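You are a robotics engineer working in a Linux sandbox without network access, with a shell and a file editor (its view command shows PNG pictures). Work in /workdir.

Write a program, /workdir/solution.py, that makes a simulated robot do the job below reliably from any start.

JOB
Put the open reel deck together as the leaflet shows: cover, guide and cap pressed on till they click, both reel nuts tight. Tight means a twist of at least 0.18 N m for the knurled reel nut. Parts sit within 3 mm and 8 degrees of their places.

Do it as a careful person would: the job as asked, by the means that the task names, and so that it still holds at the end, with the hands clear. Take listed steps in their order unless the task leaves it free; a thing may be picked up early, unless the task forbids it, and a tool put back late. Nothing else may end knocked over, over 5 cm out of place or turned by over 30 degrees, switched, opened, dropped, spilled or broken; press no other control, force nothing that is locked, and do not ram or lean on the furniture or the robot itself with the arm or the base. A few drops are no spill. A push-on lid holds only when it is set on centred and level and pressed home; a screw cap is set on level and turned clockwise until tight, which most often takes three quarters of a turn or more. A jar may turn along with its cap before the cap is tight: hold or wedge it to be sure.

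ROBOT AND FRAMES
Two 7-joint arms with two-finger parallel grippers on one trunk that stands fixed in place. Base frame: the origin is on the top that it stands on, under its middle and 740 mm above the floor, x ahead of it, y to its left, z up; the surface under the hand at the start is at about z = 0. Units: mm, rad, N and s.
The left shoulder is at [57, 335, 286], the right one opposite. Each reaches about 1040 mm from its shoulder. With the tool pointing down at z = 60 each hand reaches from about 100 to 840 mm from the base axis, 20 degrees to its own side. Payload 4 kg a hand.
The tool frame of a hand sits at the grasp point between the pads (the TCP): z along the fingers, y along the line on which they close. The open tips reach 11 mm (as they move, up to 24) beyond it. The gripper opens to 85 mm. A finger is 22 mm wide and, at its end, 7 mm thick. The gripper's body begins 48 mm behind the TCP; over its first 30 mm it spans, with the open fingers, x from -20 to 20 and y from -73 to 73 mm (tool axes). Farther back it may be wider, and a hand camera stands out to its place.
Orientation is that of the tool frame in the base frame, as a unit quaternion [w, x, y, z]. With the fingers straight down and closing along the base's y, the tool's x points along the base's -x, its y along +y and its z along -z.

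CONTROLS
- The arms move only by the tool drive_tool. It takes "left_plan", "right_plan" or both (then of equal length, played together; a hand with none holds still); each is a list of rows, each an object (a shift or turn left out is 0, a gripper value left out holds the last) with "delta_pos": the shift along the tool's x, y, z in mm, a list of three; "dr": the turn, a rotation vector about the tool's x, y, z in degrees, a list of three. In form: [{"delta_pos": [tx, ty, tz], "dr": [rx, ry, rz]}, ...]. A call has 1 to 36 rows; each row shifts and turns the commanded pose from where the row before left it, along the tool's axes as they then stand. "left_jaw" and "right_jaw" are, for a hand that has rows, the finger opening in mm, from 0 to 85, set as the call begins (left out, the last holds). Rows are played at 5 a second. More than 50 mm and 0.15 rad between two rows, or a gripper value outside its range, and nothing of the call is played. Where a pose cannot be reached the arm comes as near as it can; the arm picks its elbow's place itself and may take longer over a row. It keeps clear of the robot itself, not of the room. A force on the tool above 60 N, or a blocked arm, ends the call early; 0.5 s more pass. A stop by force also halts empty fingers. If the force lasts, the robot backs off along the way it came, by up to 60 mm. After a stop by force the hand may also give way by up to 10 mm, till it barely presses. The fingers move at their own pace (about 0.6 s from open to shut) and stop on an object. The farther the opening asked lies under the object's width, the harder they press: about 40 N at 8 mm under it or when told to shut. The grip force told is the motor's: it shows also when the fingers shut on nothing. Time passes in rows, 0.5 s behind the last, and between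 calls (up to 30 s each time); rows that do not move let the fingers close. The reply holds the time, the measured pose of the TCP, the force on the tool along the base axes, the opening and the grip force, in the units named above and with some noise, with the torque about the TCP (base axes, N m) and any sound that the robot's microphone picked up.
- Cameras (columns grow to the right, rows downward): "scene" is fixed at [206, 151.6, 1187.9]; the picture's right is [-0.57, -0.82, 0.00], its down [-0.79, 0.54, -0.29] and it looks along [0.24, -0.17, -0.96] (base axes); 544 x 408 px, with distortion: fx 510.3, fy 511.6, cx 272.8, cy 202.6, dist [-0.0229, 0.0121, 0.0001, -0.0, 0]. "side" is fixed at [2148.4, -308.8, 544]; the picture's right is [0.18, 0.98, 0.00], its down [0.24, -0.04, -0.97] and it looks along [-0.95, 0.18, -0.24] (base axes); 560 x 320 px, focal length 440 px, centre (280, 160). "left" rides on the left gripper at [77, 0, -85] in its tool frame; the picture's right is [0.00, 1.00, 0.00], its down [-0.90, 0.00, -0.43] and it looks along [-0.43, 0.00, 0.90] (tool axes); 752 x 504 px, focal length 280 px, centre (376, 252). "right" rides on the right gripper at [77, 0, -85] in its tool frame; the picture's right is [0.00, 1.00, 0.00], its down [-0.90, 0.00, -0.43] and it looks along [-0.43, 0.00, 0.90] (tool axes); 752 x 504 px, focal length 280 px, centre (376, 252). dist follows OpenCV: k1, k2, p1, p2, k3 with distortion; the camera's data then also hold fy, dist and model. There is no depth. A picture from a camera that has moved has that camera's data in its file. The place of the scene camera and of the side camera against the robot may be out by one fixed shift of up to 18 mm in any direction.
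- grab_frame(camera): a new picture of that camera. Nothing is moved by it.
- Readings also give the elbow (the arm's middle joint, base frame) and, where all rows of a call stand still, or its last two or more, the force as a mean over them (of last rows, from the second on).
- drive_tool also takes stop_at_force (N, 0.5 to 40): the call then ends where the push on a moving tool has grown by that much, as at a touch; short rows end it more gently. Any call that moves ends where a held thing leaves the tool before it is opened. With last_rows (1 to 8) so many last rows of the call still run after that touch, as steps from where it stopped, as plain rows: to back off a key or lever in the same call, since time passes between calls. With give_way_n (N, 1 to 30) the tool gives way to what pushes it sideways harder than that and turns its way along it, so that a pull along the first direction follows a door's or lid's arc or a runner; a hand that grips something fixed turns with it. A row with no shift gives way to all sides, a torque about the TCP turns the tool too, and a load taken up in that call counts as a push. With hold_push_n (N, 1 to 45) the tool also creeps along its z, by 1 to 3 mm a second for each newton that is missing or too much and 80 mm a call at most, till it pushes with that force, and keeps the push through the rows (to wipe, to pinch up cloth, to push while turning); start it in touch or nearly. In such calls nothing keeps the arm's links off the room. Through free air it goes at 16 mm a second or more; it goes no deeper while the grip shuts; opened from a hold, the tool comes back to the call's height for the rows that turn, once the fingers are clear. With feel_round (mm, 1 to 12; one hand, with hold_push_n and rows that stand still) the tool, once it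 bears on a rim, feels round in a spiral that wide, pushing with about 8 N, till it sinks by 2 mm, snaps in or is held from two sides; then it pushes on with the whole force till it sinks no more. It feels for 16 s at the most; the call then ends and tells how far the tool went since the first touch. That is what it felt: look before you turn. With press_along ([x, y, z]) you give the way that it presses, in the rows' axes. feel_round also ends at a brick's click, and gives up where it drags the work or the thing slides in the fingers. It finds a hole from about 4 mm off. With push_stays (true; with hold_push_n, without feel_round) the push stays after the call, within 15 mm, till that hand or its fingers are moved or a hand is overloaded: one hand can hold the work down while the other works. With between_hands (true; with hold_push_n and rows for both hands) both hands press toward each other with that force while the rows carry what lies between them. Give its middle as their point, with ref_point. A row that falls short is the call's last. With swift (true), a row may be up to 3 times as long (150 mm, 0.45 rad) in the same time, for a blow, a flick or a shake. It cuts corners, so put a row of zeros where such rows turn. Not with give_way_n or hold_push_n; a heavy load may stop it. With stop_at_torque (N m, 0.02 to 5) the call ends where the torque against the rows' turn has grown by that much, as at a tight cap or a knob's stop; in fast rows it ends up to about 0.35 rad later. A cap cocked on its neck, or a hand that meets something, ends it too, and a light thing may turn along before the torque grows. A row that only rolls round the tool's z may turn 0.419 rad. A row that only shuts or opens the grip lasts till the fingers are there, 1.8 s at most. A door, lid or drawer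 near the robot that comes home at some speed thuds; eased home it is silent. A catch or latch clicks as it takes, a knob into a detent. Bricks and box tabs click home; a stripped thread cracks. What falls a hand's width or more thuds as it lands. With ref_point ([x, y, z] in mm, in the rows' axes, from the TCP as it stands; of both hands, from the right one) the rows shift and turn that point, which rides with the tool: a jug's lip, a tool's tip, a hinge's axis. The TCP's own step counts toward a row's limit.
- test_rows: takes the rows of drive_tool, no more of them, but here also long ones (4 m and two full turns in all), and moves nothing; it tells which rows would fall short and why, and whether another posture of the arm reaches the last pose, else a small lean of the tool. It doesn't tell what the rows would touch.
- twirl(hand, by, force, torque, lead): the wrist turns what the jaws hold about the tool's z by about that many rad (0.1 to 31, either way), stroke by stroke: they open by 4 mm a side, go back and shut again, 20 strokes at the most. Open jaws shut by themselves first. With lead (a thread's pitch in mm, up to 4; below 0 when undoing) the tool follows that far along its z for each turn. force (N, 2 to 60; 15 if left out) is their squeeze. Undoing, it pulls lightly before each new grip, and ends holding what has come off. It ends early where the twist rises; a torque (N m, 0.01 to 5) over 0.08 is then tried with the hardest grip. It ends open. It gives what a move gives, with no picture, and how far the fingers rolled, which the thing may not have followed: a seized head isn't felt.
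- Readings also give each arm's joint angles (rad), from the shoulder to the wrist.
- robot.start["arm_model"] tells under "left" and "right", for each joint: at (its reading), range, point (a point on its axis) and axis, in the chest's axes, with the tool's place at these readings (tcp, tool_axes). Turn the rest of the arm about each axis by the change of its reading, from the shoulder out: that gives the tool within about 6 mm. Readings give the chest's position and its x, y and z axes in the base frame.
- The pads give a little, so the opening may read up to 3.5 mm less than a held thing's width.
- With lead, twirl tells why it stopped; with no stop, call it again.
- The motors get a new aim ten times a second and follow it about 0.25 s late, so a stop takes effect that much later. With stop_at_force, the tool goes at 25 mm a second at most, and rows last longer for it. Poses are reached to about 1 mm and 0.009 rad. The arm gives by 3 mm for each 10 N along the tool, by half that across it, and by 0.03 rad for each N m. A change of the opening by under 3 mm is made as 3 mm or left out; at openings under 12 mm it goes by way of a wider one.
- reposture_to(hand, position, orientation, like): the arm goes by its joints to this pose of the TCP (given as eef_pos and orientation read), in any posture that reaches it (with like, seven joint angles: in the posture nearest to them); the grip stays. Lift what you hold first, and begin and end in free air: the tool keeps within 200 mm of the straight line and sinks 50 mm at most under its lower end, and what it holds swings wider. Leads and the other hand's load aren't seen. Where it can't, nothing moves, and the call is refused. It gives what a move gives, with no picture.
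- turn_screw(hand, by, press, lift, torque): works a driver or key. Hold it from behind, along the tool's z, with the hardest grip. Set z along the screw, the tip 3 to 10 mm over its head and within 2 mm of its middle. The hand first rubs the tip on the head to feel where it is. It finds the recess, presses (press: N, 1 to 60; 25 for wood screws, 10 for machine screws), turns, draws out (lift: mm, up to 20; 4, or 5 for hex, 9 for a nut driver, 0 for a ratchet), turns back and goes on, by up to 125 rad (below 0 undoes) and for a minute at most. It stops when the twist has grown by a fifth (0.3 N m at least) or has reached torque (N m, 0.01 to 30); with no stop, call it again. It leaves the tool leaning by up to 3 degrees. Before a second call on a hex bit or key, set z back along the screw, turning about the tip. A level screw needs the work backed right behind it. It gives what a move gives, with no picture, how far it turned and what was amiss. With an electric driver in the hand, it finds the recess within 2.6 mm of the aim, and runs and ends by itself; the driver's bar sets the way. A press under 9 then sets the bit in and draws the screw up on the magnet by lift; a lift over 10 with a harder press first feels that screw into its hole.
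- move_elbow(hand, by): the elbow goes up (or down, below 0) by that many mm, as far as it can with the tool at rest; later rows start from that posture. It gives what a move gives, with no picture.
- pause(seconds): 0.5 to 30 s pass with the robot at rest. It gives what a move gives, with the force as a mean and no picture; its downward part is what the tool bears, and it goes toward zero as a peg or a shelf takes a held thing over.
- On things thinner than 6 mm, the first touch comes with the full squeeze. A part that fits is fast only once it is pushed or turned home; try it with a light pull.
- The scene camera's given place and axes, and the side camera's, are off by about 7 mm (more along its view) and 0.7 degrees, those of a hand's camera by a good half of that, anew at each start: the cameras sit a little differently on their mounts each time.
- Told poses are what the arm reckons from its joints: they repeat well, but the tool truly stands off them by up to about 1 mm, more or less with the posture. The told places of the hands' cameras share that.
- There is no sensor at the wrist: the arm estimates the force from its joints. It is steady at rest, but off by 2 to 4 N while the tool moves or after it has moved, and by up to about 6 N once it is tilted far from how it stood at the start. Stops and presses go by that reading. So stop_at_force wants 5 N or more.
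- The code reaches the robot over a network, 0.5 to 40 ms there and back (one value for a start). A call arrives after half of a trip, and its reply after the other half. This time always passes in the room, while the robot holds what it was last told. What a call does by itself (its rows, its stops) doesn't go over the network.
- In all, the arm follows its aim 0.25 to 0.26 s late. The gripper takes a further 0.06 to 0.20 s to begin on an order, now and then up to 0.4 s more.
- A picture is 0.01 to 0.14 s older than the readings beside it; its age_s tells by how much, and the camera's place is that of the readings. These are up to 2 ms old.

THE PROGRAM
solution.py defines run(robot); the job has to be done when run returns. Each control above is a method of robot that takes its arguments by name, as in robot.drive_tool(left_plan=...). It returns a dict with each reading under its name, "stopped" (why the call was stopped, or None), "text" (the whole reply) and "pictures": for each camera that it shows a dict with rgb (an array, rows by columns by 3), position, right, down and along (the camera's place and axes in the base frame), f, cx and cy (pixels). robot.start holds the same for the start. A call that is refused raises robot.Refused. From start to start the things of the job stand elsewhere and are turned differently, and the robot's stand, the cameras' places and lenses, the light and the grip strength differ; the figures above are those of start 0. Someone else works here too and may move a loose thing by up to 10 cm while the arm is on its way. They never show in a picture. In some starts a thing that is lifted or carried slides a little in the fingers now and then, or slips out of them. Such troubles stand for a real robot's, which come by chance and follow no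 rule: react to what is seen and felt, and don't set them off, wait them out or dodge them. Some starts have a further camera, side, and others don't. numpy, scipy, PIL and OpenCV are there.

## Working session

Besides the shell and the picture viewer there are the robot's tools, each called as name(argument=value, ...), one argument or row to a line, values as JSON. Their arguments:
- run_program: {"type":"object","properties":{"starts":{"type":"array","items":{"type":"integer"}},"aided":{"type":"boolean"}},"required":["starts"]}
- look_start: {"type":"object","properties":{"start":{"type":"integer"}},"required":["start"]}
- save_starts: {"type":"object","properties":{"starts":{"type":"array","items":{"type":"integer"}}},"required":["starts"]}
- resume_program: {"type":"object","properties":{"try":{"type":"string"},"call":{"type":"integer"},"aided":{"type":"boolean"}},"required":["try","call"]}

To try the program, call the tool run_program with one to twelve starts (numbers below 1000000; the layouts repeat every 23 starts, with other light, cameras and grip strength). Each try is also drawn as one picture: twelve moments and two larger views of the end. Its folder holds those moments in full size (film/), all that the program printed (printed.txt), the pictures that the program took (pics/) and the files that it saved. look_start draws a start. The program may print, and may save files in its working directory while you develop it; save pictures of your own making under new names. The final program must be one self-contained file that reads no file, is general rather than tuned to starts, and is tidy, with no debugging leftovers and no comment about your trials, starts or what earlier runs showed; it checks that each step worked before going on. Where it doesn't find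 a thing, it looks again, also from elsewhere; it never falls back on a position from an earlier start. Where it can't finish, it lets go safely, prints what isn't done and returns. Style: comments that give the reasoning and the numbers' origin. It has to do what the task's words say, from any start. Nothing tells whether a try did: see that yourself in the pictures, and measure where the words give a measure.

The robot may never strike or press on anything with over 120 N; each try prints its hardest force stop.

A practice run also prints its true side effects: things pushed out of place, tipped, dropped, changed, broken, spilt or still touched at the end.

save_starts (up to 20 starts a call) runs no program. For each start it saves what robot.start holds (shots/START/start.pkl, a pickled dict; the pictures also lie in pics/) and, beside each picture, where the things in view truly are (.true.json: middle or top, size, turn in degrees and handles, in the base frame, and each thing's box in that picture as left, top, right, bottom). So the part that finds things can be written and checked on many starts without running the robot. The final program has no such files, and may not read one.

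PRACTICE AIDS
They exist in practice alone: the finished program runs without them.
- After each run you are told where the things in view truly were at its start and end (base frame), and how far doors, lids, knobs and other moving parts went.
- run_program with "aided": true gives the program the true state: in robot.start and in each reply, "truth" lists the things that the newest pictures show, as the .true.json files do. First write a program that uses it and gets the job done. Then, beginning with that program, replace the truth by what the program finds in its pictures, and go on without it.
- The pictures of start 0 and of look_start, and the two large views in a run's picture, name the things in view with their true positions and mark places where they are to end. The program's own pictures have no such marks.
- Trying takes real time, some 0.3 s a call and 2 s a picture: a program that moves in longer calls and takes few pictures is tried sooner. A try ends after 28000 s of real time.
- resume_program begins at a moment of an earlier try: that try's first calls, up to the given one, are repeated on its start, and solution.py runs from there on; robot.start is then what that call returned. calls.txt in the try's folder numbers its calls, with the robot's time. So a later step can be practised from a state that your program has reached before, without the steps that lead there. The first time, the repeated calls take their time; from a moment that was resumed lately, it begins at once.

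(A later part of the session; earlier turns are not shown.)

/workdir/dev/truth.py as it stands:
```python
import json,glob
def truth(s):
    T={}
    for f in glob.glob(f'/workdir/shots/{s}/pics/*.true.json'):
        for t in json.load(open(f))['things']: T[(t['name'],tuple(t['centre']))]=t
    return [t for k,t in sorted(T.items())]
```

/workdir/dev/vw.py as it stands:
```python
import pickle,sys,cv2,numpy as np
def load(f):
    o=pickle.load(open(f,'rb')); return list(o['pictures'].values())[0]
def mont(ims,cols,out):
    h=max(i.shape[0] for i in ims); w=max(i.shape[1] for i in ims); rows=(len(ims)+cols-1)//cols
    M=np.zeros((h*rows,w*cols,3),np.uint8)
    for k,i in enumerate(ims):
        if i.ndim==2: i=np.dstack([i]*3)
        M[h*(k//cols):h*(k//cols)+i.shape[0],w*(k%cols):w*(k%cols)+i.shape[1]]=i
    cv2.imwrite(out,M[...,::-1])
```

```bash
cd /workdir && cat src/72_finding.py
```

```text
# ---------------------------------------------------------------------------
# Finding the parts.
# ---------------------------------------------------------------------------

HINT, LIKELY, SURE = 0.42, 0.62, 0.8    # steps of likeness: worth a closer look, taken for it, beyond doubt
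STANDING, OVERTURNED, FALLEN = range(3)  # ways a part may lie: upright, in any level stance, or anyhow and on anything


def ground(world, spots):
    """For places on the table: the height of what lies there, and, beside a board, the vector
    from the board's edge to the place."""
    height, beside = np.zeros(len(spots)), np.full((len(spots), 3), 1e3)
    for T, body, top in [(board, BOARD_BODY, BOARD) for board in world.boards] + [(world.deck, DECK_BODY[0], PLATE)]:
        local = move(inv(T @ body.T), spots) * (1, 1, 0)
        out = (local - local.clip(-body.half, body.half)) @ T[:3, :3].T
        height[norm(out, axis=1) < 0.01] = top
        if body is BOARD_BODY:
            beside = np.where(norm(out, axis=1, keepdims=True) < norm(beside, axis=1, keepdims=True), out, beside)
    return height, beside


def stances(kind, every):
    """The orientations in which a part can rest on a level: upright, or with every, all of them."""
    def turned_round(R, span, step):
        return turn(Z, np.arange(0, span, step) * DEG) @ R
    flat, side, head = np.eye(4), turn(X, np.pi / 2), turn(X, np.pi)
    if kind is REEL:
        return turned_round(flat, 120, 8)
    if kind is COVER:
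        ways = [turned_round(flat, 180, 9)]
        others = [turned_round(head, 180, 9), turned_round(side, 360, 9), turned_round(turn(Y, np.pi / 2), 360, 15)]
    else:
        ways = [flat[None]]
        others = [turned_round(side, 180, 18)] if kind.either_way_up else [head[None], turned_round(side, 360, 18)]
    return np.concatenate(ways + others * every)


def resting(kind, R, spots, height, beside):
    """A part's poses at spots in the stance R: level, and tipped off a board's edge onto the table."""
    points = move(R, kind.balls[:, :3])
    half, spots = -points[:, 2].min(), spots * (1, 1, 0)
    near = (height == 0) & (norm(beside, axis=1) < norm(points[:, :2], axis=1).max() + 4)
    away, out = norm(beside[near], axis=1), unit(beside[near])
    reach, tilt = (out @ points.T).max(1), 0
    for _ in range(4):      # its underside lies on the edge, and its far rim on the table
        overhang = ((away - half * np.sin(tilt)) / np.cos(tilt)).clip(0, reach)
        tilt = np.arcsin(np.minimum(BOARD / (reach + overhang), 0.75))
    z = BOARD - overhang * np.sin(tilt) + half * np.cos(tilt)
    tipped = pose(spots[near] + z[:, None] * Z) @ turn(np.cross(Z, out), tilt)
    return np.concatenate([pose(spots + (height + half)[:, None] * Z), tipped]) @ R


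def supports(world, part, spots):
    """The places where the part may have come down: spots on the ground, and once more those that
    lie over another part, on top of that. Each with its height and its vector from a board's edge."""
    height, beside = ground(world, spots)
    layers = [(spots, height, beside)]
    for other in world.known([part]):
        on = other.solid().distance(spots[:, 0], spots[:, 1], other.T[2, 3]) < 0
        layers.append((spots[on], 0 * height[on] + other.solid().high[2], beside[on]))
    return map(np.concatenate, zip(*layers))


def guesses(world, part, spots, views, ways):
    """The poses in which the part may rest level at spots, or sit on its post or stand."""
    kind = part.kind
    spots, height, beside = supports(world, part, spots) if ways == FALLEN else (spots, *ground(world, spots))
    poses = [world.deck @ pose(h * Z) @ part.seat.T for h in np.arange(0, part.seat.rise + 2, 2)]
    poses += [board @ pose(REEL_STAND) for board in world.boards if kind is REEL]
    poses = [T @ stances(kind, False) for T in poses if norm(spots[:, :2] - T[:2, 3], axis=1).min() < 10]
    if kind is not REEL:    # most places have the wrong colour for it, however it lies
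        keep = tint(kind.patches, pose(spots * (1, 1, 0) + (height + kind.height / 2)[:, None] * Z), views) > 0.12
        spots, height, beside = spots[keep], height[keep], beside[keep]
    return np.concatenate(poses + [resting(kind, R, spots, height, beside) for R in stances(kind, ways > STANDING)])


def tumbles(world, part, spots, views):
    """Poses in which the part may lean on something near spots after a fall, its lowest point on
    some support. They are too many to try all: random ones are scored on blurred edges, and the best improved."""
    kind, random = part.kind, np.random.default_rng(0)
    size, centre = norm(kind.body.half[1:]) if kind.body.is_round else norm(kind.body.half), spots.mean(0)
    radius = norm(spots - centre, axis=1).max()
    feet, height, _ = supports(world, part, disc(centre, radius + size, 1.5))
    feet[:, 2] = height
    props = np.zeros(len(feet), bool)
    for solid in world.fixtures() + [other.solid() for other in world.known([part])]:
        props |= (solid.high[2] > height + 3) & (solid.distance(*feet.T) < 2 * size)
    if not props.any():
        return np.zeros((0, 4, 4))
    R = pose(R=Rotation.random(4000, random_state=0).as_matrix())
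    R = R[R[:, 2, 2] > 0.2] if kind is REEL else R
    points = move(R, kind.balls[:, :3])
    R[:, :3, 3] = -points[np.arange(len(R)), points[..., 2].argmin(1)]
    poses = pose(random.choice(feet[props], 150000)) @ random.choice(R, 150000)
    poses = poses[norm((poses[:, :3, 3] - centre)[:, :2], axis=1) < radius]
    colour = colour_fit(part, poses, views)
    keep = np.argsort(-colour)[:40000]
    wire = kind.wire.thinned(50)
    scores = match(wire, poses[keep], views, 4) * colour[keep]
    return climb(lambda T: match(wire, T, views, 2.2) * colour_fit(part, T, views), poses[keep[np.argsort(-scores)[:150]]],
                 np.repeat([2.5, 3 / size], 3), 5, 40)[0]


def colour_fit(part, poses, views):
    """Wrong colours take up to 60 % off a score. The silver reel mirrors its surroundings: it only has to be not red."""
    share = tint(part.kind.patches, poses, views)
    return 0.4 + 0.6 * (1 - share if part.name == 'silver reel' else share)


def likeness(part, poses, views):
    """How well the pictures show the part at each pose; about 1 where it is."""
    return match(part.kind.wire, poses, views, 1.2) * colour_fit(part, poses, views) / part.kind.usual


def improved(part, starts, views, spread=(1.2, 1.2, 0.4, 0.04, 0.04, 0.05)):
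    """The starts moved to where the likeness is greatest, and that likeness, the best first."""
    turning = min(1, 25 / part.kind.body.half[0])   # a big part's rim goes a long way for a small turn
    return climb(lambda T: likeness(part, T, views), starts, spread * np.repeat([1, turning], 3), 5, 40)


def sightings(world, part, spots, views, ways, count=1):
    """The count likeliest poses of the part at spots, with their likeness, the best first.
    Leaning ones are tried only if no level one is beyond doubt."""
    found = likeliest(world, part, guesses(world, part, spots, world.shaded(views, part), ways), views, count)
    if ways == FALLEN and not any(score > SURE for _, score in found):
        found += likeliest(world, part, tumbles(world, part, spots, views), views, count)
    best = []
    for T, score in sorted(found, key=lambda found: -found[1]):
        if all(norm(T[:3, 3] - other[:3, 3]) > part.kind.body.half[1] for other, _ in best):
            best.append((T, score))
    return best[:count]


def likeliest(world, part, poses, views, count):
    """Enough of the best of poses for count sightings, improved and with their likeness."""
    for other in world.known([part]):
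        poses = poses[other.solid().distance(*poses[:, :3, 3].T) > 3]
    if not len(poses):
        return []
    colour = colour_fit(part, poses, views)
    keep = np.argsort(-colour)[:max(200, (colour > 0.55).sum())]
    scores = match(part.kind.wire.thinned(70), poses[keep], views, 2.2) * colour[keep]
    return list(zip(*improved(part, distinct(poses[keep], scores, 3 * count + 6), views)))


def distinct(poses, scores, count):
    """The best poses that differ from each other by 7 mm or by 40 degrees of their axis."""
    poses, best = poses[np.argsort(-scores)[:3000]], []
    while len(poses) and len(best) < count:
        best.append(poses[0])
        poses = poses[(norm(poses[:, :3, 3] - best[-1][:3, 3], axis=1) > 7) | (poses[:, :3, 2] @ best[-1][:3, 2] < 0.77)]
    return best


def disc(centre, radius, step):
    spots = grid(*[np.arange(-(radius // step), radius // step + 1) * step] * 2, [0])
    return centre * (1, 1, 0) + spots[norm(spots, axis=1) <= radius]


def settled(kind, T, views):
    """T fitted finely. Tilts are measured to about 2 degrees, and a part on a board's edge leans
    by 9 or more: so less than 6 is taken as none."""
    T, _ = refine(kind.wire, T, views, (1.5, 1.5, 0.7, 0.05, 0.05, 0.05), (2.5, 1.5))
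    up = unit(T[2, :3] * (np.abs(T[2, :3]) > 0.1))
    T = nudge(T, np.r_[0, 0, 0, np.cross(T[:3, :3] @ up, Z)])
    return refine(kind.wire, T, views, (1, 1, 0.5, 0, 0, 0.02), (1.5,))[0]


def hole_end(kind, T, views):
    """Guide and cap have a hole at one end only. Below 0 if the pictures show it at the lower end
    of T, above 0 if at the upper, and 0 if they show no end. The hole is at most 0.4 times as
    bright as the face round it; the middle of a closed end, at least 0.7 times."""
    middle, face, votes = disc(np.zeros(3), 3.5, 0.7), ring(6.5, 0, step=1.5)[:, :3], 0
    for view, end in itertools.product(views, (-1, 1)):
        centre = end * kind.height / 2 * Z
        pixels, depth = view.project(T, centre + np.vstack([middle, face]))
        if end * unit(view.eye(T) - centre)[2] > 0.38 and view.shows(pixels, depth).mean() > 0.85:
            light = view.sample(view.rgb, pixels).mean(1) + 1
            votes += end * np.log(0.56 * np.percentile(light[len(middle):], 15) / np.percentile(light[:len(middle)], 15))
    return votes


def inspect(arm, part, T, expected=False):
    """Measure the part, which should be near T, from close by: from two sides, or up to four while
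    there is doubt. Returns whether it is there; just where it is expected, a hint of it will do."""
    world, kind, views, origin = arm.world, part.kind, [], T[:3, 3]
    for _ in range(4):
        doubted_end = T[:3, 2] if len(views) > 1 and kind in (GUIDE, CAP) else None
        views.append(arm.look_at(T[:3, 3], 230 if kind is REEL else 175, views, slant=30, along=doubted_end))
        if len(views) < 2:
            continue
        found = sightings(world, part, disc(T[:3, 3], 14, 2), views, FALLEN)
        if not found or found[0][1] < HINT:
            return False
        T, score = settled(kind, found[0][0], views), found[0][1]
        hole = hole_end(kind, T, views) if kind in (GUIDE, CAP) else -1
        if score > SURE and abs(hole) > 0.3:
            break
    if score < LIKELY and not (expected and norm(T[:3, 3] - origin) < 2):
        return False
    upside_down = hole > 0 or (T[2, 2] < -0.1 and (kind.either_way_up or hole == 0))
    part.T, part.seen_by = T @ turn(X, np.pi * upside_down), arm
    take_stock(world, part, views)
    return True


def take_stock(world, centre, views):
    """Measure the neighbours of the part centre anew: the fingers will pass within millimetres of
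    them, each arm reckons a little differently, and someone may have moved one."""
    for i, board in enumerate(world.boards):
        T, share = refine(BOARD_WIRE, board, world.shaded(views), 1.5 * LEVEL, (3, 1.5))
        if share > 0.5:
            world.boards[i] = T
    for part in world.known([centre]):
        if not part.fitted and norm(part.T[:3, 3] - centre.T[:3, 3]) < 160:
            (T,), (score,) = improved(part, [part.T], world.shaded(views, part))
            if score > LIKELY:
                part.T = settled(part.kind, T, views)
            elif score < HINT:
                for T, score in sightings(world, part, disc(part.T[:3, 3], MOVED, 3), views, STANDING):
                    if score > SURE:
                        part.T, part.seen_by = T, None


def track_down(world, part):
    """Search the table for a part, outward from where it was last seen."""
    centres = move(world.deck, grid(np.arange(-630, 631, 180), [-150, 30, 210], [-PLATE]))   # the desk runs along the deck
    start = world.deck[:3, 3] if part.last_seen is None else part.last_seen
    for centre in [start * (1, 1, 0), *sorted(centres, key=lambda centre: norm(centre - start))]:
        arm, views = world.arms_near(centre)[0], []
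        try:
            for _ in range(2):
                views.append(arm.look_at(centre + ground(world, centre[None])[0] * Z, 270, views, slant=20))
            for T, score in sightings(world, part, disc(centre, 135, 3), views, FALLEN, 3):
                if score > HINT and inspect(arm, part, T):
                    return
        except Trouble:     # not every place can be looked at
            continue
    raise GiveUp(f'the {part.name} is nowhere to be seen')


def survey(robot, world):
    """Find the deck, the leaflet, the boards and, roughly, the parts; those that stay hidden are
    searched for when their turn comes."""
    for arm in world.arms:
        arm.retire()
    find_deck(robot, world)
    sides = []
    for arm in world.arms:
        survey_deck(arm, world)
        side = np.sign(arm.chain.shoulder[1] * world.deck[1, 0])
        views = survey_side(arm, world, side)
        world.boards.append(find_board(world, side, views))
        sides.append((move(world.deck, grid(side * np.arange(170, 545, 4), np.arange(-245, 230, 4), [-PLATE])), views))
    # The plainest come first: their places are then ruled out for the others.
    for kind in (REEL, PLATTER, COVER, ROLLER, NUT, GUIDE, CAP):
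        for part in (part for part in world.parts if part.kind is kind):
            ways = OVERTURNED if kind is GUIDE else STANDING    # the others look much the same on their heads
            found = [found for spots, views in sides for found in sightings(world, part, spots, views, ways)]
            T, score = max(found, key=lambda found: found[1], default=(None, 0))
            part.T = T if score > HINT else None
    for kind in (PLATTER, NUT):     # of two alike, the one farther left goes to the supply spindle
        supply, take_up = (part for part in world.parts if part.kind is kind)
        if take_up.T is not None and (supply.T - take_up.T)[:3, 3] @ world.deck[:3, 0] > 0:
            supply.T, take_up.T = take_up.T, supply.T
```

```bash
cd /workdir && cat src/75_planning.py
```

```text
# ---------------------------------------------------------------------------
# Choosing how to take a part and where to bring it. A grasp's pitch is the angle between the
# fingers and the part's axis. Costs are in no unit; 1 is about as bad as 15 degrees of pitch.
# ---------------------------------------------------------------------------

# Where a part is brought: to its seat, or onto the deck's plate for a better grip. The hand can't
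# lean by much more than 60 degrees, so a part that lies on its head is turned in two steps.
SEAT, UPRIGHT, LYING, INVERTED = GOALS = 'seat', 'upright', 'lying', 'inverted'
TILTS = {UPRIGHT: [0], LYING: [90, -90], INVERTED: [180]}
SPARE_SPOTS = [(0, 5), (0, 80), (122, -60), (-125, -45)]    # free plate, the last two even with the reels on
REEL_SPOT = (0, 98)     # a reel that is in the way lies here clear of the platters, 32 mm over the edge
APPROACH = 45           # mm of straight way along the fingers, to a part and away from it
MOST_FALL = 8           # mm that a part may sink between the pads when it is let go
LEAST_ROOM = 1.8        # the hand stands within about 1 mm of where it is told


@functools.lru_cache(None)
def grasps(kind):
    """The ways to hold a part: tool poses in its frame, widths, pitches (degrees) and costs.
    Each turns about a pivot on the pads, 8 mm behind the tips, which lies at some height on the
    part's axis or up to 7.5 mm aside of it."""
    if kind is REEL:    # pinched at the rim, with one finger in a window
        spin, side, pitch, height = grid([30, 150, 270], [90, 270], np.arange(-30, 31, 15), [1, 3, 5, 7]).T
        aside, width = 0 * spin, np.full(len(spin), kind.width)
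        pivot = turn(Z, spin * DEG) @ pose(58.5 * X + height[:, None] * Z) @ turn(Z, side * DEG)
    else:
        spins = np.arange(0, 360, 15 if kind.body.is_round else 90)
        spin, pitch, height, aside = grid(spins, np.arange(-165, 181, 15), np.arange(-12, 19, 1.5), [-7.5, -5.5, -3, 0, 3, 5.5, 7.5]).T
        pivot = turn(Z, spin * DEG) @ pose(aside[:, None] * X + height[:, None] * Z)
        width = np.where((spin % 180 > 0) & (not kind.body.is_round), 2 * kind.body.half[0], kind.width)
    # How much of the part's height bears on a pad (22 by 38 mm), 1.5 mm or more inside its edges?
    up, sin, cos = np.linspace(-0.5, 0.5, 25)[:, None] * kind.height - height, np.sin(pitch * DEG), np.cos(pitch * DEG)
    across, deep = aside * cos + up * sin, aside * sin - up * cos
    bearing = ((np.abs(across) <= 9.5) & (deep <= 6.5) & (deep >= -28)).mean(0) * kind.height
    cost = 0.5 * (min(kind.height, 16) - bearing).clip(0) + np.abs(aside) / 4 + (width > kind.width)
    keep = (bearing >= 5.5) & (deep.mean(0) > -11) & (aside * sin >= 0) & (np.abs(across.mean(0)) < 8.5)
    poses = pivot @ turn(Y, np.pi + pitch * DEG) @ pose((8 - tip(width))[:, None] * Z)
    return poses[keep], width[keep], np.abs(pitch[keep]), cost[keep]


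@functools.lru_cache(None)
def jaw_balls(width, opening):
    """The hand at that opening, and its pads once more as they are when shut on width."""
    return np.vstack([hand_balls(opening), *(as_balls(pad.skin(8)) for pad in finger_solids(width)[0:5:4])])


def crowding(poses, balls, solids, least=LEAST_ROOM):
    """The cost of the hand's nearness to things: inf where it would touch. What the tips stand
    just above is harmless, so the cost is taken with the hand 4 mm higher."""
    cost, free = np.full(len(poses), np.inf), np.arange(len(poses))
    for some in (balls[::7], balls):
        free = free[clearance(balls_at(poses[free], some), solids, 3) > least]
    cost[free] = 0.8 * (6 - clearance(balls_at(pose(4 * Z) @ poses[free], balls), solids, 6))
    return cost


def strain(arm, poses):
    """The cost of a pose near the ends of the reach, or with the hand far from upright."""
    out = norm(arm.chain.reach(poses), axis=-1)
    margin = np.minimum(out - REACH[0], FULL_REACH - out)
    lean = np.arccos(np.clip(-poses[:, 2, 2], -1, 1)) / DEG
    return np.where((margin > 0) & (lean < 68), (25 - margin).clip(0) / 15 + lean / 30 + (lean - 45).clip(0) / 8, np.inf)


def backed_off(T, distance=APPROACH):
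    return T @ pose(-distance * Z)


def lift_off(world, part):
    """The shifts at the corners of a part's way up: out sideways if it lies under a reel, 3 mm away
    from what it stands against unless it is on a post, and up till nothing is near it."""
    aside, centre = np.zeros(3), part.T[:3, 3]
    for reel in world.known([part]):
        if reel.kind is REEL and reel.T[2, 3] > centre[2] + 15:
            points = move(part.T, part.kind.balls[:, :3]) - reel.T[:3, 3]
            under = REEL.body.half[0] + 6 - norm(points[:, :2], axis=1).min()
            aside += max(0, under) * unit((centre - reel.T[:3, 3]) * (1, 1, 0))
    solids, heights = world.fixtures() + [other.solid() for other in world.known([part])], np.arange(10, 101, 5)
    play = [0] if min(solid.distance(*centre) for solid in solids) < 3 else [0, -3, 3]
    shifts = (aside + grid(play, play, heights)).reshape(-1, len(heights), 3)
    room = clearance(balls_at(pose(shifts) @ part.T, part.kind.balls), solids, 10)
    best = room.clip(None, 3).sum(1).argmax()
    height = max([20 if part.kind is REEL else 40, *heights[room[best] < 8]]) + 5
    aside = shifts[best, 0] * (1, 1, 0)
    return pose([5 * Z, 5 * Z + aside, height * Z + aside])


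def through(start, corners, step):
    poses = [start]
    for corner in corners:
        poses += straight(poses[-1], corner, step)
    return poses[1:]


def pad_corners(width):
    """The corners of the pads' ends, in the tool frame."""
    return np.stack([np.stack([x + 0 * width, y * width / 2, tip(width)], -1) for x in (-11, 11) for y in (-1, 1)], -2)


def placings(arm, part, grasp, width, goal):
    """The poses at which the part may be let go for goal, the hand holding it at grasp; how far
    it then falls; and the hand's pose for the grip after that."""
    if goal == SEAT:
        poses = arm.deck @ part.seat.T @ turn(Z, np.array(part.kind.turns) * DEG)
        return poses, np.zeros(len(poses)), poses @ grasp
    level = turn(Z, np.arctan2(grasp[0, 1], grasp[1, 1]))       # makes the fingers' line level
    poses, falls, regrips = [], [], []
    for u, v in [REEL_SPOT] if part.kind is REEL else SPARE_SPOTS:
        for tilt in TILTS[goal]:
            R = turn(Y, tilt * DEG) @ level
            height = -move(R, part.kind.balls[:, :3])[:, 2].min()
            fall = max(0, 2.3 - height - move(R @ grasp, pad_corners(width))[:, 2].min())   # keeps the pads off the plate
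            spot = arm.deck @ pose((u, v, height + fall)) @ turn(Z, np.arange(0, 360, 30) * DEG)
            poses.append(spot @ R)
            falls += [fall] * len(spot)
            regrips.append(spot @ turn(Z, np.pi * (tilt < 0)) @ turn(Y, (225 if tilt else 180) * DEG) @ pose(-30 * Z))
    return np.concatenate(poses), np.array(falls), np.concatenate(regrips)


def hover(part, goal):
    """The shift from where a part is put to where it waits: 8 mm over its post, or the plate."""
    return pose((8 + (part.seat.rise if goal == SEAT else 0)) * Z)


def choose_placing(arm, part, grasp, width, goal, q, start):
    """The best of placings to which the arm finds a way from start; or None."""
    solids = arm.world.obstacles(arm, [part])
    poses, falls, regrips = placings(arm, part, grasp, width, goal)
    tools = poses @ grasp
    cost = strain(arm, tools) + strain(arm, regrips) + np.where(falls < MOST_FALL, 0, np.inf)
    hand, load = jaw_balls(width, part.kind.opening(width, tight=True)), balls_at(inv(grasp), part.kind.balls)
    if goal != SEAT:    # with room around it for the next grip
        beside = [solid for solid in solids if solid.high[2] > PLATE + 6]
        room = clearance(balls_at(tools, load), beside, 30)
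        cost += np.where(room > 3, (30 - room) / 10, np.inf)
    for hands in [tools] if goal in (SEAT, UPRIGHT) else [tools, regrips]:
        cost[np.isfinite(cost)] += crowding(hands[np.isfinite(cost)], hand, solids)
    cost -= 0.4 * (tools[:, :3, 0] * unit(arm.chain.reach(tools) * (1, 1, 0))).sum(1)   # the roll in mid range
    fit = (i for i in np.argsort(cost)[:np.isfinite(cost).sum()]
           if all(arm.chain.posture(T) is not None for T in (tools[i], regrips[i])))
    for i in itertools.islice(fit, 6):
        over = pose(20 * Z) @ hover(part, goal) @ tools[i]
        way = np.array(through(over, [tools[i], backed_off(tools[i])], 15))
        if np.isfinite(crowding(way, hand, solids)).all():
            route = arm.route(over, q, start, np.vstack([hand, load]), solids)
            postures = route and arm.follow(q, route + list(way))
            if postures:
                return poses[i]
    return None


class Plan:
    """How one arm takes a part (at the pose T, to hold it at grasp), and where to."""

    def __init__(self, arm, T, grasp, width, opening, goal, cost):
        self.arm, self.T, self.grasp, self.width, self.opening = arm, T, grasp, width, opening
        self.goal, self.cost = goal, cost


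def options(arm, part, goals, solids, least):
    """Yields the plans whose grasp is clear, the cheapest first; clearances are dear, so they are
    measured batch by batch as their turn comes."""
    kind = part.kind
    held_at, widths, pitches, costs = grasps(kind)
    corners = pad_corners(widths)
    past_foot = (2 - kind.height / 2 - move(held_at, corners)[..., 2].min(1)).clip(0)   # 0: the pads end 2 mm short of it
    costs = costs + np.where((pitches > 90) & kind.either_way_up, np.inf, 0)
    extras = {SEAT: np.where((pitches <= kind.most_pitch) & ((past_foot == 0) | (kind is REEL)), pitches / 15, np.inf),
              UPRIGHT: np.where((pitches <= 60) & (past_foot < MOST_FALL - 1), 8 + pitches / 30 + 0.7 * past_foot, np.inf),
              LYING: np.where((pitches > 60) & (pitches <= 135), 16 + pitches / 30, np.inf),
              INVERTED: np.where(pitches >= 135, 28, np.inf)}
    floor = move(part.T, kind.balls[:, :3])[:, 2].min() if kind is not REEL else 0
    alike = [part.T, part.T @ turn(X, np.pi)] if kind in (ROLLER, PLATTER) else [part.T]
    if part.cornered and kind not in (COVER, REEL):     # finer steps round its axis
        alike = [T @ turn(Z, degrees * DEG) for T in alike for degrees in (0, 5, 10)]
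    # In a corner the hand may come 10 degrees askew, for a light part rights itself between the pads.
    manners = [(0, False, 0), (0, True, 1.5)] + [(10, False, 6), (-10, False, 6)] * (kind is not REEL)
    waiting = []
    for T, (skew, tight, surcharge) in itertools.product(alike, manners):
        tools = T @ held_at @ pose(15 * Z) @ turn(X, skew * DEG) @ pose(-15 * Z)
        slope = np.abs(tools[:, 2, 1])      # of the fingers' line
        total = costs + surcharge + strain(arm, tools) + slope
        total[(slope > 0.7) | (move(tools, corners)[..., 2].min(1) < floor + 1)] = np.inf
        waiting += [Plan(arm, tools[i], held_at[i], widths[i], kind.opening(widths[i], tight), goal, total[i] + extras[goal][i])
                    for goal in goals for i in np.flatnonzero(np.isfinite(total + extras[goal]))]
    waiting.sort(key=lambda plan: plan.cost)
    ready = []
    while waiting or ready:
        if ready and (not waiting or ready[0].cost <= waiting[0].cost):
            yield ready.pop(0)
            continue
        batch, waiting = waiting[:150], waiting[150:]
        for jaws in {(plan.width, plan.opening) for plan in batch}:
            group = [plan for plan in batch if (plan.width, plan.opening) == jaws]
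            for plan, cost in zip(group, crowding(np.array([p.T for p in group]), jaw_balls(*jaws), solids, least)):
                plan.cost += cost
        ready = sorted(ready + [plan for plan in batch if np.isfinite(plan.cost)], key=lambda plan: plan.cost)


def plan_pick(arm, part, goals=GOALS):
    """The cheapest plan for that arm whose whole way is clear; None if there is none."""
    solids, way_up, failed = arm.world.obstacles(arm, [part]), lift_off(arm.world, part), []
    least = 0.2 if part.cornered else LEAST_ROOM     # the fingers go in slowly and stop at a touch
    for plan in options(arm, part, goals, solids, least):
        T, hand = plan.T, jaw_balls(plan.width, plan.opening)
        if (any(other.goal == plan.goal and np.less(gap(T, other.T), (3.5, 0.01)).all() for other in failed)
                or any(np.less(gap(T, other), (12, 0.4)).all() for other in part.shunned)):
            continue
        inward, outward = straight(backed_off(T), T, 10), through(T, way_up @ T, 10)
        if not np.isfinite(crowding(np.array(inward + outward), hand, solids, least)).all():
            continue
        route = arm.route(backed_off(T), balls=hand) if arm.chain.posture(T) is not None else None
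        postures = route and arm.follow(arm.q, route + inward + outward)
        if postures and choose_placing(arm, part, plan.grasp, plan.width, plan.goal, postures[-1], outward[-1]) is not None:
            return plan
        failed.append(plan)
    return None
```

```bash
cd /workdir && cat src/80_handling.py src/90_job.py; cat dev/trace.py dev/viz.py
```

```text
# ---------------------------------------------------------------------------
# Picking parts up and fitting them.
# ---------------------------------------------------------------------------

TOUCH = 8               # N: twice what the force reading is off by
CLICK_PUSHES = (20, 30, 42)     # N: push fits go home under 6 to 30
TWIST = 0.3             # N m for the nuts, which have to hold 0.18
LEAD = 1.25             # mm a turn of their thread


def last_look(arm, part):
    """Before the fingers go in: is the part still there? If so, its pose is corrected by this nearest view."""
    views = arm.world.shaded([arm.look()], part)
    if views[0].shows(*views[0].project(part.T, part.kind.balls[:, :3])).mean() < 0.4:
        return True
    (T,), (score,) = improved(part, [part.T], views, np.array([1, 1, 0.2, 0, 0, 0.04]))
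    if score < HINT or gap(T, part.T)[0] > 3:
        return False
    part.T, _ = refine(part.kind.wire, part.T, views, (0.7, 0.7, 0.2, 0, 0, 0.02), (4, 2.5, 1.5))
    return True


def pick(plan, part):
    """Take the part as planned, and lift it clear."""
    arm, held_at = plan.arm, inv(part.T) @ plan.T
    arm.grip(plan.opening)
    arm.travel(backed_off(plan.T))
    before = part.T
    if last_look(arm, part):
        T = part.T @ held_at
    else:   # one view may deceive, so a part that several find in its old place is taken after all
        if not inspect(arm, part, before):
            part.lose(before)
        if part.T is None or norm(part.T[:3, 3] - before[:3, 3]) > 2 or part.kind in (COVER, REEL):
            raise Trouble(f'the {part.name} has been moved')
        T = plan.T
        arm.travel(backed_off(T))
    part.shunned.append(T)
    part.seen_by = None
    arm.glide(backed_off(T, 28))
    arm.trim(backed_off(T, 28))
    if arm.glide(T, 4, stop_at_force=TOUCH + 2) and gap(arm.T, T)[0] > 2.5:
        arm.glide(backed_off(T))
        raise Trouble(f'the fingers met something on their way to the {part.name}')
    arm.shut()
    if not plan.width - 5 < arm.width < plan.width + 2.5:
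        arm.release(plan.opening)
        raise Trouble(f'the fingers shut on {arm.width} mm instead of on the {part.name}')
    way_up = through(arm.aim, lift_off(arm.world, part) @ T, 5)
    arm.held, arm.in_hand, part.T = part, inv(plan.grasp), None
    if arm.drive(way_up, stop_at_force=2 * TOUCH):
        arm.release(plan.opening)
        raise Trouble(f'the {part.name} does not come free')
    part.shunned, part.cornered = [], False


def check_hold(arm, view):
    """Measure how the part sits in the fingers. It can slide along the pads and turn between them.
    One view hardly tells how far away a small part is, or how it tilts: so the least slide that
    fits is taken, and downward rather than sideways."""
    part, views = arm.held, arm.world.shaded([view])
    x, z, angle = grid(np.arange(-9, 9.1, 1.5), np.arange(-9, 12.1, 1.5), np.arange(-32, 33, 4) * DEG).T
    pivot = pose(14 * Z)
    poses = arm.T @ pivot @ pose(x[:, None] * X + z[:, None] * Z) @ turn(Y, angle) @ inv(pivot) @ arm.in_hand
    shift = poses[:, :3, 3] - (arm.T @ arm.in_hand)[:3, 3]
    scores = match(part.kind.wire, poses, views, 1.5) / part.kind.usual
    best = np.argmax(scores - np.abs(shift) @ (0.06, 0.06, 0.025) - 1.2 * np.abs(angle))
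    if scores[best] > HINT:
        T, _ = refine(part.kind.wire, poses[best], views, (0.6, 0.6, 0.6, 0.01, 0.01, 0.02), (3, 1.5))
        sight = unit(T[:3, 3] - view.T[:3, 3])
        if part.kind is not REEL:
            T[:3, 3] -= sight * (sight @ (T - poses[best])[:3, 3])
        arm.in_hand = inv(arm.T) @ T


def check_deck(arm, view):
    """Measure the deck once more: its marks are seen from nearer than in the survey, and in the
    posture that counts. Returns the correction, or None if the marks are not where they were."""
    view.shade([part.solid() for part in arm.world.known()] + [arm.held.kind.body.moved(arm.T @ arm.in_hand)])
    T, share = refine(DECK_FINE, arm.deck, [view], (0.5, 0.5, 0, 0, 0, 0.002))
    if share < 0.4 and view.outline(DECK_FINE, arm.deck)[2].sum() > 30:
        return None
    return T @ inv(arm.deck) if share > 0.6 else np.eye(4)


def bring(arm, plan):
    """Carry the part over its place for the plan's goal; or, if it has slid too far for that, over
    a spot on the plate. Returns the goal and the part's pose there."""
    part = arm.held
    for _ in range(4):
        grasp = inv(arm.in_hand)
        pitch = np.arccos(np.clip(-grasp[2, 2], -1, 1)) / DEG
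        fits = {SEAT: plan.goal == SEAT and pitch < part.kind.most_pitch + 6, UPRIGHT: pitch < 68, LYING: 50 < pitch < 145,
                INVERTED: pitch > 120}
        choices = ((goal, choose_placing(arm, part, grasp, plan.width, goal, arm.q, arm.aim)) for goal in GOALS if fits[goal])
        goal, P = next(((goal, P) for goal, P in choices if P is not None), (None, None))
        if goal is None:
            break
        arm.travel(pose(20 * Z) @ hover(part, goal) @ P @ grasp)
        view = arm.look()
        check_hold(arm, view)
        correction = check_deck(arm, view)
        if correction is None and follow_deck(arm):
            continue
        if np.less(gap(inv(grasp), arm.in_hand), (3, 5 * DEG)).all():
            return goal, P if correction is None else correction @ P
    raise Trouble(f'there is no way to put the {part.name} down')


def lower(arm, goal, P):
    """Lower the part from its waiting place to the pose P and 4 mm on, till it touches."""
    over = hover(arm.held, goal) @ P @ inv(arm.in_hand)
    arm.drive(straight(arm.aim, over, 8) + [over] * 2)
    arm.trim(over, 0.3)
    arm.glide(pose(-4 * Z * (goal == SEAT)) @ P @ inv(arm.in_hand), 2, stop_at_force=TOUCH)


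def push_down(arm, force, **options):
    return arm.drive([arm.aim] * 8, hold_push_n=force, press_along=(-arm.aim[2, :3]).tolist(), **options)


def press_home(arm, forces):
    """Push ever harder till the snap is heard."""
    for force in forces:
        if not arm.snapped:
            push_down(arm, force)


def tighten(arm):
    """Screw down the nut between the fingers; returns whether it came to take TWIST. Its thread is
    5 turns long. Every two turns the hand is set level and at its due height again, for it drifts."""
    start = arm.T[:3, 3]
    for turns in range(2, 12, 2):
        stopped = arm.call('twirl', hand=arm.hand, by=4 * np.pi, lead=LEAD, torque=TWIST, force=15)['stopped']
        if stopped:
            return 'torque asked for' in stopped
        arm.glide(frame(start - min(turns, 4) * LEAD * Z, -Z, arm.T[:3, 0]), 2, stop_at_force=TOUCH)
    return False


def put_on(arm, P):
    """Get the held part onto its post. Where it may have landed on the tip (its height is known to
    2 mm) the hand feels round for the hole; a reel, held at its rim, would not bear that."""
    part = arm.held

    def height():
        return (arm.T @ arm.in_hand)[2, 3] - P[2, 3]
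    arm.snapped = False
    lower(arm, SEAT, P)
    if height() > part.seat.entered - 1.5 and not arm.snapped and part.kind is not REEL:
        touched = arm.T
        if 'it sank' in (push_down(arm, 10, feel_round=3) or ''):
            return
        if touched[2, 3] - arm.T[2, 3] < 1.5:
            arm.glide(touched, 2)
    if height() > part.seat.entered and not arm.snapped:
        arm.glide(hover(part, SEAT) @ P @ inv(arm.in_hand), 5)
        raise Trouble(f'the {part.name} does not go onto its post')


def confirm(arm, part, P, fast):
    """See where the part is that was let go at P. It is fitted if it is in its seat, and fast."""
    part.T = P
    if not inspect(arm, part, P, expected=True):
        part.lose(P)
    else:
        part.fitted = fast and part.is_near_seat(arm.deck, 2.5, 6 * DEG)


def deliver(arm, plan):
    """Bring the held part to its seat or to a spot on the plate, and let it go."""
    part = arm.held
    goal, P = bring(arm, plan)
    fast = goal == SEAT
    if goal != SEAT:
        lower(arm, goal, P)
    else:
        put_on(arm, P)
        if part.seat.clicks:
            press_home(arm, CLICK_PUSHES[:2])
        elif part.kind is NUT:
            arm.held = None     # the fingers open and shut from here on
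            fast = tighten(arm)
    wide, tight = (part.kind.opening(plan.width, tight) for tight in (False, True))
    has_room = clearance(balls_at(arm.T, hand_balls(wide)), arm.world.obstacles(arm, [part])) > 1
    arm.release(wide if has_room else tight)
    confirm(arm, part, P, fast and (arm.snapped or not part.seat.clicks))


def make_fast(arm, part):
    """Finish a part that sits loose on its post: grip a nut anew, or press a push fit with the shut tips."""
    width, opening, depth = (NUT.width, NUT.width + 12, 9) if part.kind is NUT else (0, 0, 0)
    top = pose(part.T[:3, 3] + (part.kind.height / 2 - depth + tip(width)) * Z)
    poses = top @ turn(Z, np.arange(0, 360, 30) * DEG) @ turn(Y, np.pi)
    cost = strain(arm, poses) + crowding(poses, jaw_balls(width, opening), arm.world.obstacles(arm, [part]))
    arm.grip(opening)
    arm.travel(*(backed_off(poses[i], 25) for i in np.argsort(cost) if np.isfinite(cost[i])))
    arm.snapped = False
    arm.glide(backed_off(arm.aim, -25), 3, stop_at_force=TOUCH)
    if part.kind is NUT:
        fast = tighten(arm)
    else:
        press_home(arm, CLICK_PUSHES[1:])
    arm.release(opening)
    confirm(arm, part, part.T, fast if part.kind is NUT else arm.snapped)


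# ---------------------------------------------------------------------------
# The job.
# ---------------------------------------------------------------------------

def measured_plan(arm, part, goals):
    """That arm's plan for the part, after a close look of its own."""
    arm.take_turn()
    if part.seen_by is not arm and not inspect(arm, part, part.T):
        part.lose(part.T)
        raise Trouble(f'the {part.name} is not where it was')
    return plan_pick(arm, part, goals)


def best_plan(world, part, goals=GOALS):
    """The nearer arm's plan, unless that is dear and the other arm has a cheaper one."""
    first, second = sorted(world.arms_near(part.T[:3, 3]), key=lambda arm: arm is not part.seen_by)
    plan = measured_plan(first, part, goals)
    if plan and plan.cost < 15:
        return plan
    second.take_turn()
    other = plan_pick(second, part, goals)
    if other and (plan is None or other.cost < plan.cost - 2):
        return measured_plan(second, part, goals) or measured_plan(first, part, goals)
    return plan and measured_plan(first, part, goals)


def next_part(world):
    """The part whose turn it is. Within a step, a reel that lies on the deck goes first, for it is
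    under the other one's place."""
    waiting = [part for part in world.parts if not part.fitted]
    return min(waiting, key=lambda part: (part.step, part.T is None or part.T[2, 3] < PLATE), default=None)


def advance(world, part, attempt):
    """One pick and one placing for the sake of that part. If it sits loose on its post, it is
    by turns made fast as it is, and taken off and put on again."""
    if part.T is None:
        track_down(world, part)
    if attempt % 2 == 0 and (part.seat.clicks or part.kind is NUT) and part.is_near_seat(world.deck, part.seat.entered, 8 * DEG):
        arm = part.seen_by or world.arms_near(part.T[:3, 3])[0]
        arm.take_turn()
        return make_fast(arm, part)
    plan = best_plan(world, part)
    if plan is None:
        reels = [reel for reel in world.known([part]) if reel.kind is REEL and not reel.fitted]
        reel = min(reels, key=lambda reel: gap(reel.T, part.T)[0], default=None)
        if part.shunned or reel is None or gap(reel.T, part.T)[0] > 160:
            part.shunned, part.seen_by, part.cornered = [], None, True
            raise Trouble(f'no hand gets at the {part.name}')
        part, plan = reel, best_plan(world, reel, [UPRIGHT])
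        if plan is None:
            raise Trouble(f'no hand gets at the {reel.name}, which is in the way')
    pick(plan, part)
    for _ in range(3):
        try:
            return deliver(plan.arm, plan)
        except Trouble as trouble:
            if plan.arm.held is None:
                raise
            print(f'{trouble}; trying again')
    plan.goal = UPRIGHT
    deliver(plan.arm, plan)


def let_go(world):
    """Set down whatever a hand still holds, gently and where it is."""
    for arm in world.arms:
        if arm.held:
            arm.glide(pose(-(arm.T @ arm.in_hand)[2, 3] * Z) @ arm.aim, 4, stop_at_force=TOUCH)
            arm.release(arm.width + 10)


def run(robot):
    world = World()
    world.arms = [Arm(robot, hand, world) for hand in ('right', 'left')]
    try:
        survey(robot, world)
        picks = collections.Counter()
        while part := next_part(world):
            picks[part] += 1
            if picks[part] > 10:
                raise GiveUp(f'the {part.name} could not be fitted')
            try:
                advance(world, part, picks[part])
            except Trouble as trouble:
                print(f'{trouble}; trying again')
                let_go(world)
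    except (GiveUp, Trouble) as trouble:
        print(trouble)
    for arm in world.arms:
        arm.retire()
    missing = [part.name for part in world.parts if not part.fitted]
    print('Not done: ' + ', '.join(missing) if missing else 'The deck is put together.')
import pickle, time, copy
import builtins
LOG=open('log.txt','w')
def print(*a,**k):
    builtins.print(*a,file=LOG,flush=True)
    if len(a)==1 and not str(a[0]).startswith(' '): builtins.print(*a)
np.set_printoptions(precision=1,suppress=True,linewidth=200)
KINDS={'head cover':COVER,'rubber pinch roller':ROLLER,'brass tape guide':GUIDE,'roller cap':CAP,'reel platter':PLATTER,'knurled reel nut':NUT,'silver tape reel':REEL,'empty red reel':REEL}
S=dict(hole=0,truth=None,n=0,rec=[],views=[],t0=time.process_time())
def tilt(T): return round(np.degrees(np.arccos(np.clip(T[2,2],-1,1))))
def vs(part,T):
    c=[t for t in S['truth'] or [] if KINDS.get(t['name']) is part.kind and (part.kind is not REEL or part.name[:3] in t['name'])]
    if not c or T is None: return ''
    t=min(c,key=lambda t:norm(np.array(t['centre'])-T[:3,3])); return f"true-est {np.array(t['centre'])-T[:3,3]} tilt {t['tilt']}"
def state(world):
    return dict(deck=world.deck,leaflet=world.leaflet,boards=list(world.boards),parts=[(p.T,p.fitted,p.last_seen,list(p.shunned)) for p in world.parts],
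      arms=[dict(deck=a.deck,mount=a.lens.mount,gains=a.lens.gains,T=a.T,aim=a.aim,q=a.q,width=a.width,jaw=a.jaw,held=a.held and a.held.name,in_hand=a.in_hand) for a in world.arms])
_look=Arm.look
def look(self):
    r=self.robot.grab_frame(camera=self.hand); S['truth']=r.get('truth'); S['n']+=1; p=r['pictures'][self.hand]
    S['views'].append(dict(picture={k:v for k,v in p.items() if k!='rgb'},hand=self.hand,width=self.width,truth=S['truth']))
    return View(p,self.lens,finger_solids(self.width))
Arm.look=look
def wrap(name,after,record=False):
    f=globals()[name]
    def g(*a,**k):
        w=a[0] if isinstance(a[0],World) else a[0].world if isinstance(a[0],Arm) else a[0].arm.world if isinstance(a[0],Plan) else None
        n=S['n']; st=state(w) if record else None
        try: r=f(*a,**k)
        finally:
            if record: S['rec'].append(dict(fn=name,state=st,views=(n,S['n']),args=[x.name if isinstance(x,Part) else x.hand if isinstance(x,Arm) else x if isinstance(x,np.ndarray) else None for x in a]))
        after(r,*a,**k); return r
    globals()[name]=g
def now(arm): return f"t{arm.reply['time']:.0f} #{S['n']}"
def rel(arm,part): P=inv(arm.deck@part.seat.T)@arm.T@arm.in_hand; return f'{P[:3,3]} F {arm.force}'
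_s=sightings
def sightings(world,part,spots,views,ways,count=1):
    t=time.process_time(); r=_s(world,part,spots,views,ways,count); S['last']=[float(round(float(s),2)) for _,s in r]
    if count>1:
        S['rec'].append(dict(fn='sightings',state=state(world),views=(S['n']-2,S['n']),args=[part.name,spots.mean(0)]))
        print('  search',part.name,spots.mean(0)[:2],S['last'],r and vs(part,r[0][0]),f"#{S['n']} cpu {time.process_time()-t:.0f}")
    return r
_h=hole_end
def hole_end(*a):
    r=_h(*a); S['hole']=round(r,1); return r
_ts=take_stock
def take_stock(w,*a):
    keep=S['last']; before=[p.T for p in w.parts]; _ts(w,*a); S['last']=keep
    for p,T in zip(w.parts,before):
        if T is not None and p.T is not None and gap(T,p.T)[0]>4: print('   neighbour moved',p.name,round(gap(T,p.T)[0]),vs(p,p.T))
wrap('inspect',lambda r,arm,part,T,**k:print(f"  inspect {arm.hand[0]} {part.name} {r} {S['last']} n{S['n']-S['rec'][-1]['views'][0]}",*([f"shift {gap(T,part.T)[0]:.1f} tilt {tilt(part.T)}",f"hole {S['hole']}"*(part.kind in(CAP,GUIDE))] if r else []),vs(part,part.T if r else T),now(arm)),True)
wrap('plan_pick',lambda r,arm,part,goals=None:print(f'{part.name}: {arm.hand}',r and f"{r.goal} pitch {180-tilt(r.grasp)} w {r.width:.0f}/{r.opening:.0f} cost {r.cost:.0f}"),True)
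_ll=last_look
def last_look(arm,part):
    T=part.T; r=_ll(arm,part)
    if not r or gap(T,part.T)[0]>1.2: print('  last look',r,part.T[:3,3]-T[:3,3],vs(part,part.T),now(arm))
    return r
wrap('last_look',lambda *a:None,True)
_ch=check_hold
def check_hold(arm,view):
    G=arm.in_hand; S['part']=arm.held; _ch(arm,view)
    print(f'  hold w {arm.width} d {arm.in_hand[:3,3]-G[:3,3]} r {np.degrees(rotvec(arm.in_hand@inv(G)))}',vs(arm.held,arm.T@arm.in_hand),now(arm))
wrap('check_hold',lambda *a:None,True)
wrap('check_deck',lambda r,arm,view:print('  deck NOT SEEN' if r is None else f'  deck d {place(inv(arm.deck@arm.held.seat.T)@r@arm.deck@arm.held.seat.T,0,0,0)[:2]}'))
wrap('lower',lambda r,arm,goal,P:print(f'  lower {goal}',(inv(P)@arm.T@arm.in_hand)[:3,3] if goal!=SEAT else rel(arm,S['part']),'touch'*bool(arm.reply['stopped'])))
wrap('push_down',lambda r,arm,force,**k:print(f'  {"feel" if k else "push"} {force}',rel(arm,S['part']),'SNAP'*arm.snapped,(arm.reply['stopped'] or '').split('): ')[-1].split('; the comm')[0][:150]))
_call=Arm.call
def call(self,control,**k):
    try: return _call(self,control,**k)
    finally:
        r=self.reply; heard=[l for l in r['text'].split('\n') if l.startswith('heard') and 'snap' not in l]
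        if heard: print('  ',heard,now(self))
        if control=='twirl': print('  twirl',rel(self,S['part']),r.get('fingers rolled'),r['stopped'])
Arm.call=call
wrap('survey',lambda r,robot,world:print('survey missing',[p.name for p in world.parts if p.T is None],now(world.arms[0]),'cpu',round(time.process_time()-S['t0'])))
_run=run
def run(robot):
    try: _run(robot)
    finally:
        pickle.dump(dict(rec=S['rec'],views=S['views'],start={k:v for k,v in robot.start.items() if k!='pictures'}),open('trace.pkl','wb')); print(f"cpu {round(time.process_time()-S['t0'])} pics {S['n']}")
import sys; sys.path.insert(0,'/workdir/dev')
import build,time,pickle,glob,json; exec(build.text(skip=['90_']))
from vw import mont
from truth import truth
np.set_printoptions(precision=2,suppress=True,linewidth=200)
def draw(view,items,k=1,im=None):
    im=cv2.resize(view.rgb,None,fx=k,fy=k,interpolation=cv2.INTER_CUBIC) if im is None else im
    for wire,T,col in items:
        px,al,w=view.outline(wire,T)
        for p,a,ww in zip(px,al,w):
            if ww>0:
                c=(p+0.5)*k-0.5; cv2.line(im,tuple(np.int32((c-a*1.5)*16)),tuple(np.int32((c+a*1.5)*16)),col,1,cv2.LINE_AA,4)
    return im
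def yaw(T): return np.degrees(np.arctan2(T[1,0],T[0,0]))
def tpose(t): return pose(t['centre'])@turn(Z,t['yaw']*DEG)
def tget(T,name): return [t for t in T if t['name']==name]
def toview(rec,lens):
    v=View({**rec['picture'],'rgb':cv2.imdecode(rec['picture']['rgb'],1)},lens,finger_solids(rec['width'])); v.rec=rec; return v
def survey(path):
    D=pickle.load(open(path,'rb')); D['lens']={}
    for h in ('right','left'):
        L=D['lens'][h]=Lens(); L.mount=D[h+'_mount']
        for k in ('_deck','_side'): D[h+k]=[toview(r,L) for r in D[h+k]]
        white_balance(D[h+'_T'],D[h+'_deck'],L)
    return D
KINDS={'head cover':COVER,'rubber pinch roller':ROLLER,'brass tape guide':GUIDE,'roller cap':CAP,'reel platter':PLATTER,'knurled reel nut':NUT,'silver tape reel':REEL,'empty red reel':REEL}
def crop(v,p,mm=24,n=190,items=()):
    px,d=v.project(np.eye(4),np.array([p],float)); r=mm*279.9/d[0]; k=n/(2*r)
    M=np.array([[k,0,n/2-k*px[0,0]],[0,k,n/2-k*px[0,1]]]); im=cv2.warpAffine(v.rgb,M,(n,n),flags=cv2.INTER_CUBIC)
    for wire,T,col in items:
        q,al,w=v.outline(wire,T)
        for a,b,ww in zip(q@M[:,:2].T+M[:,2],al,w):
            if ww>0: cv2.line(im,tuple(np.int32((a-b*2)*16)),tuple(np.int32((a+b*2)*16)),col,1,cv2.LINE_AA,4)
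    return im
```

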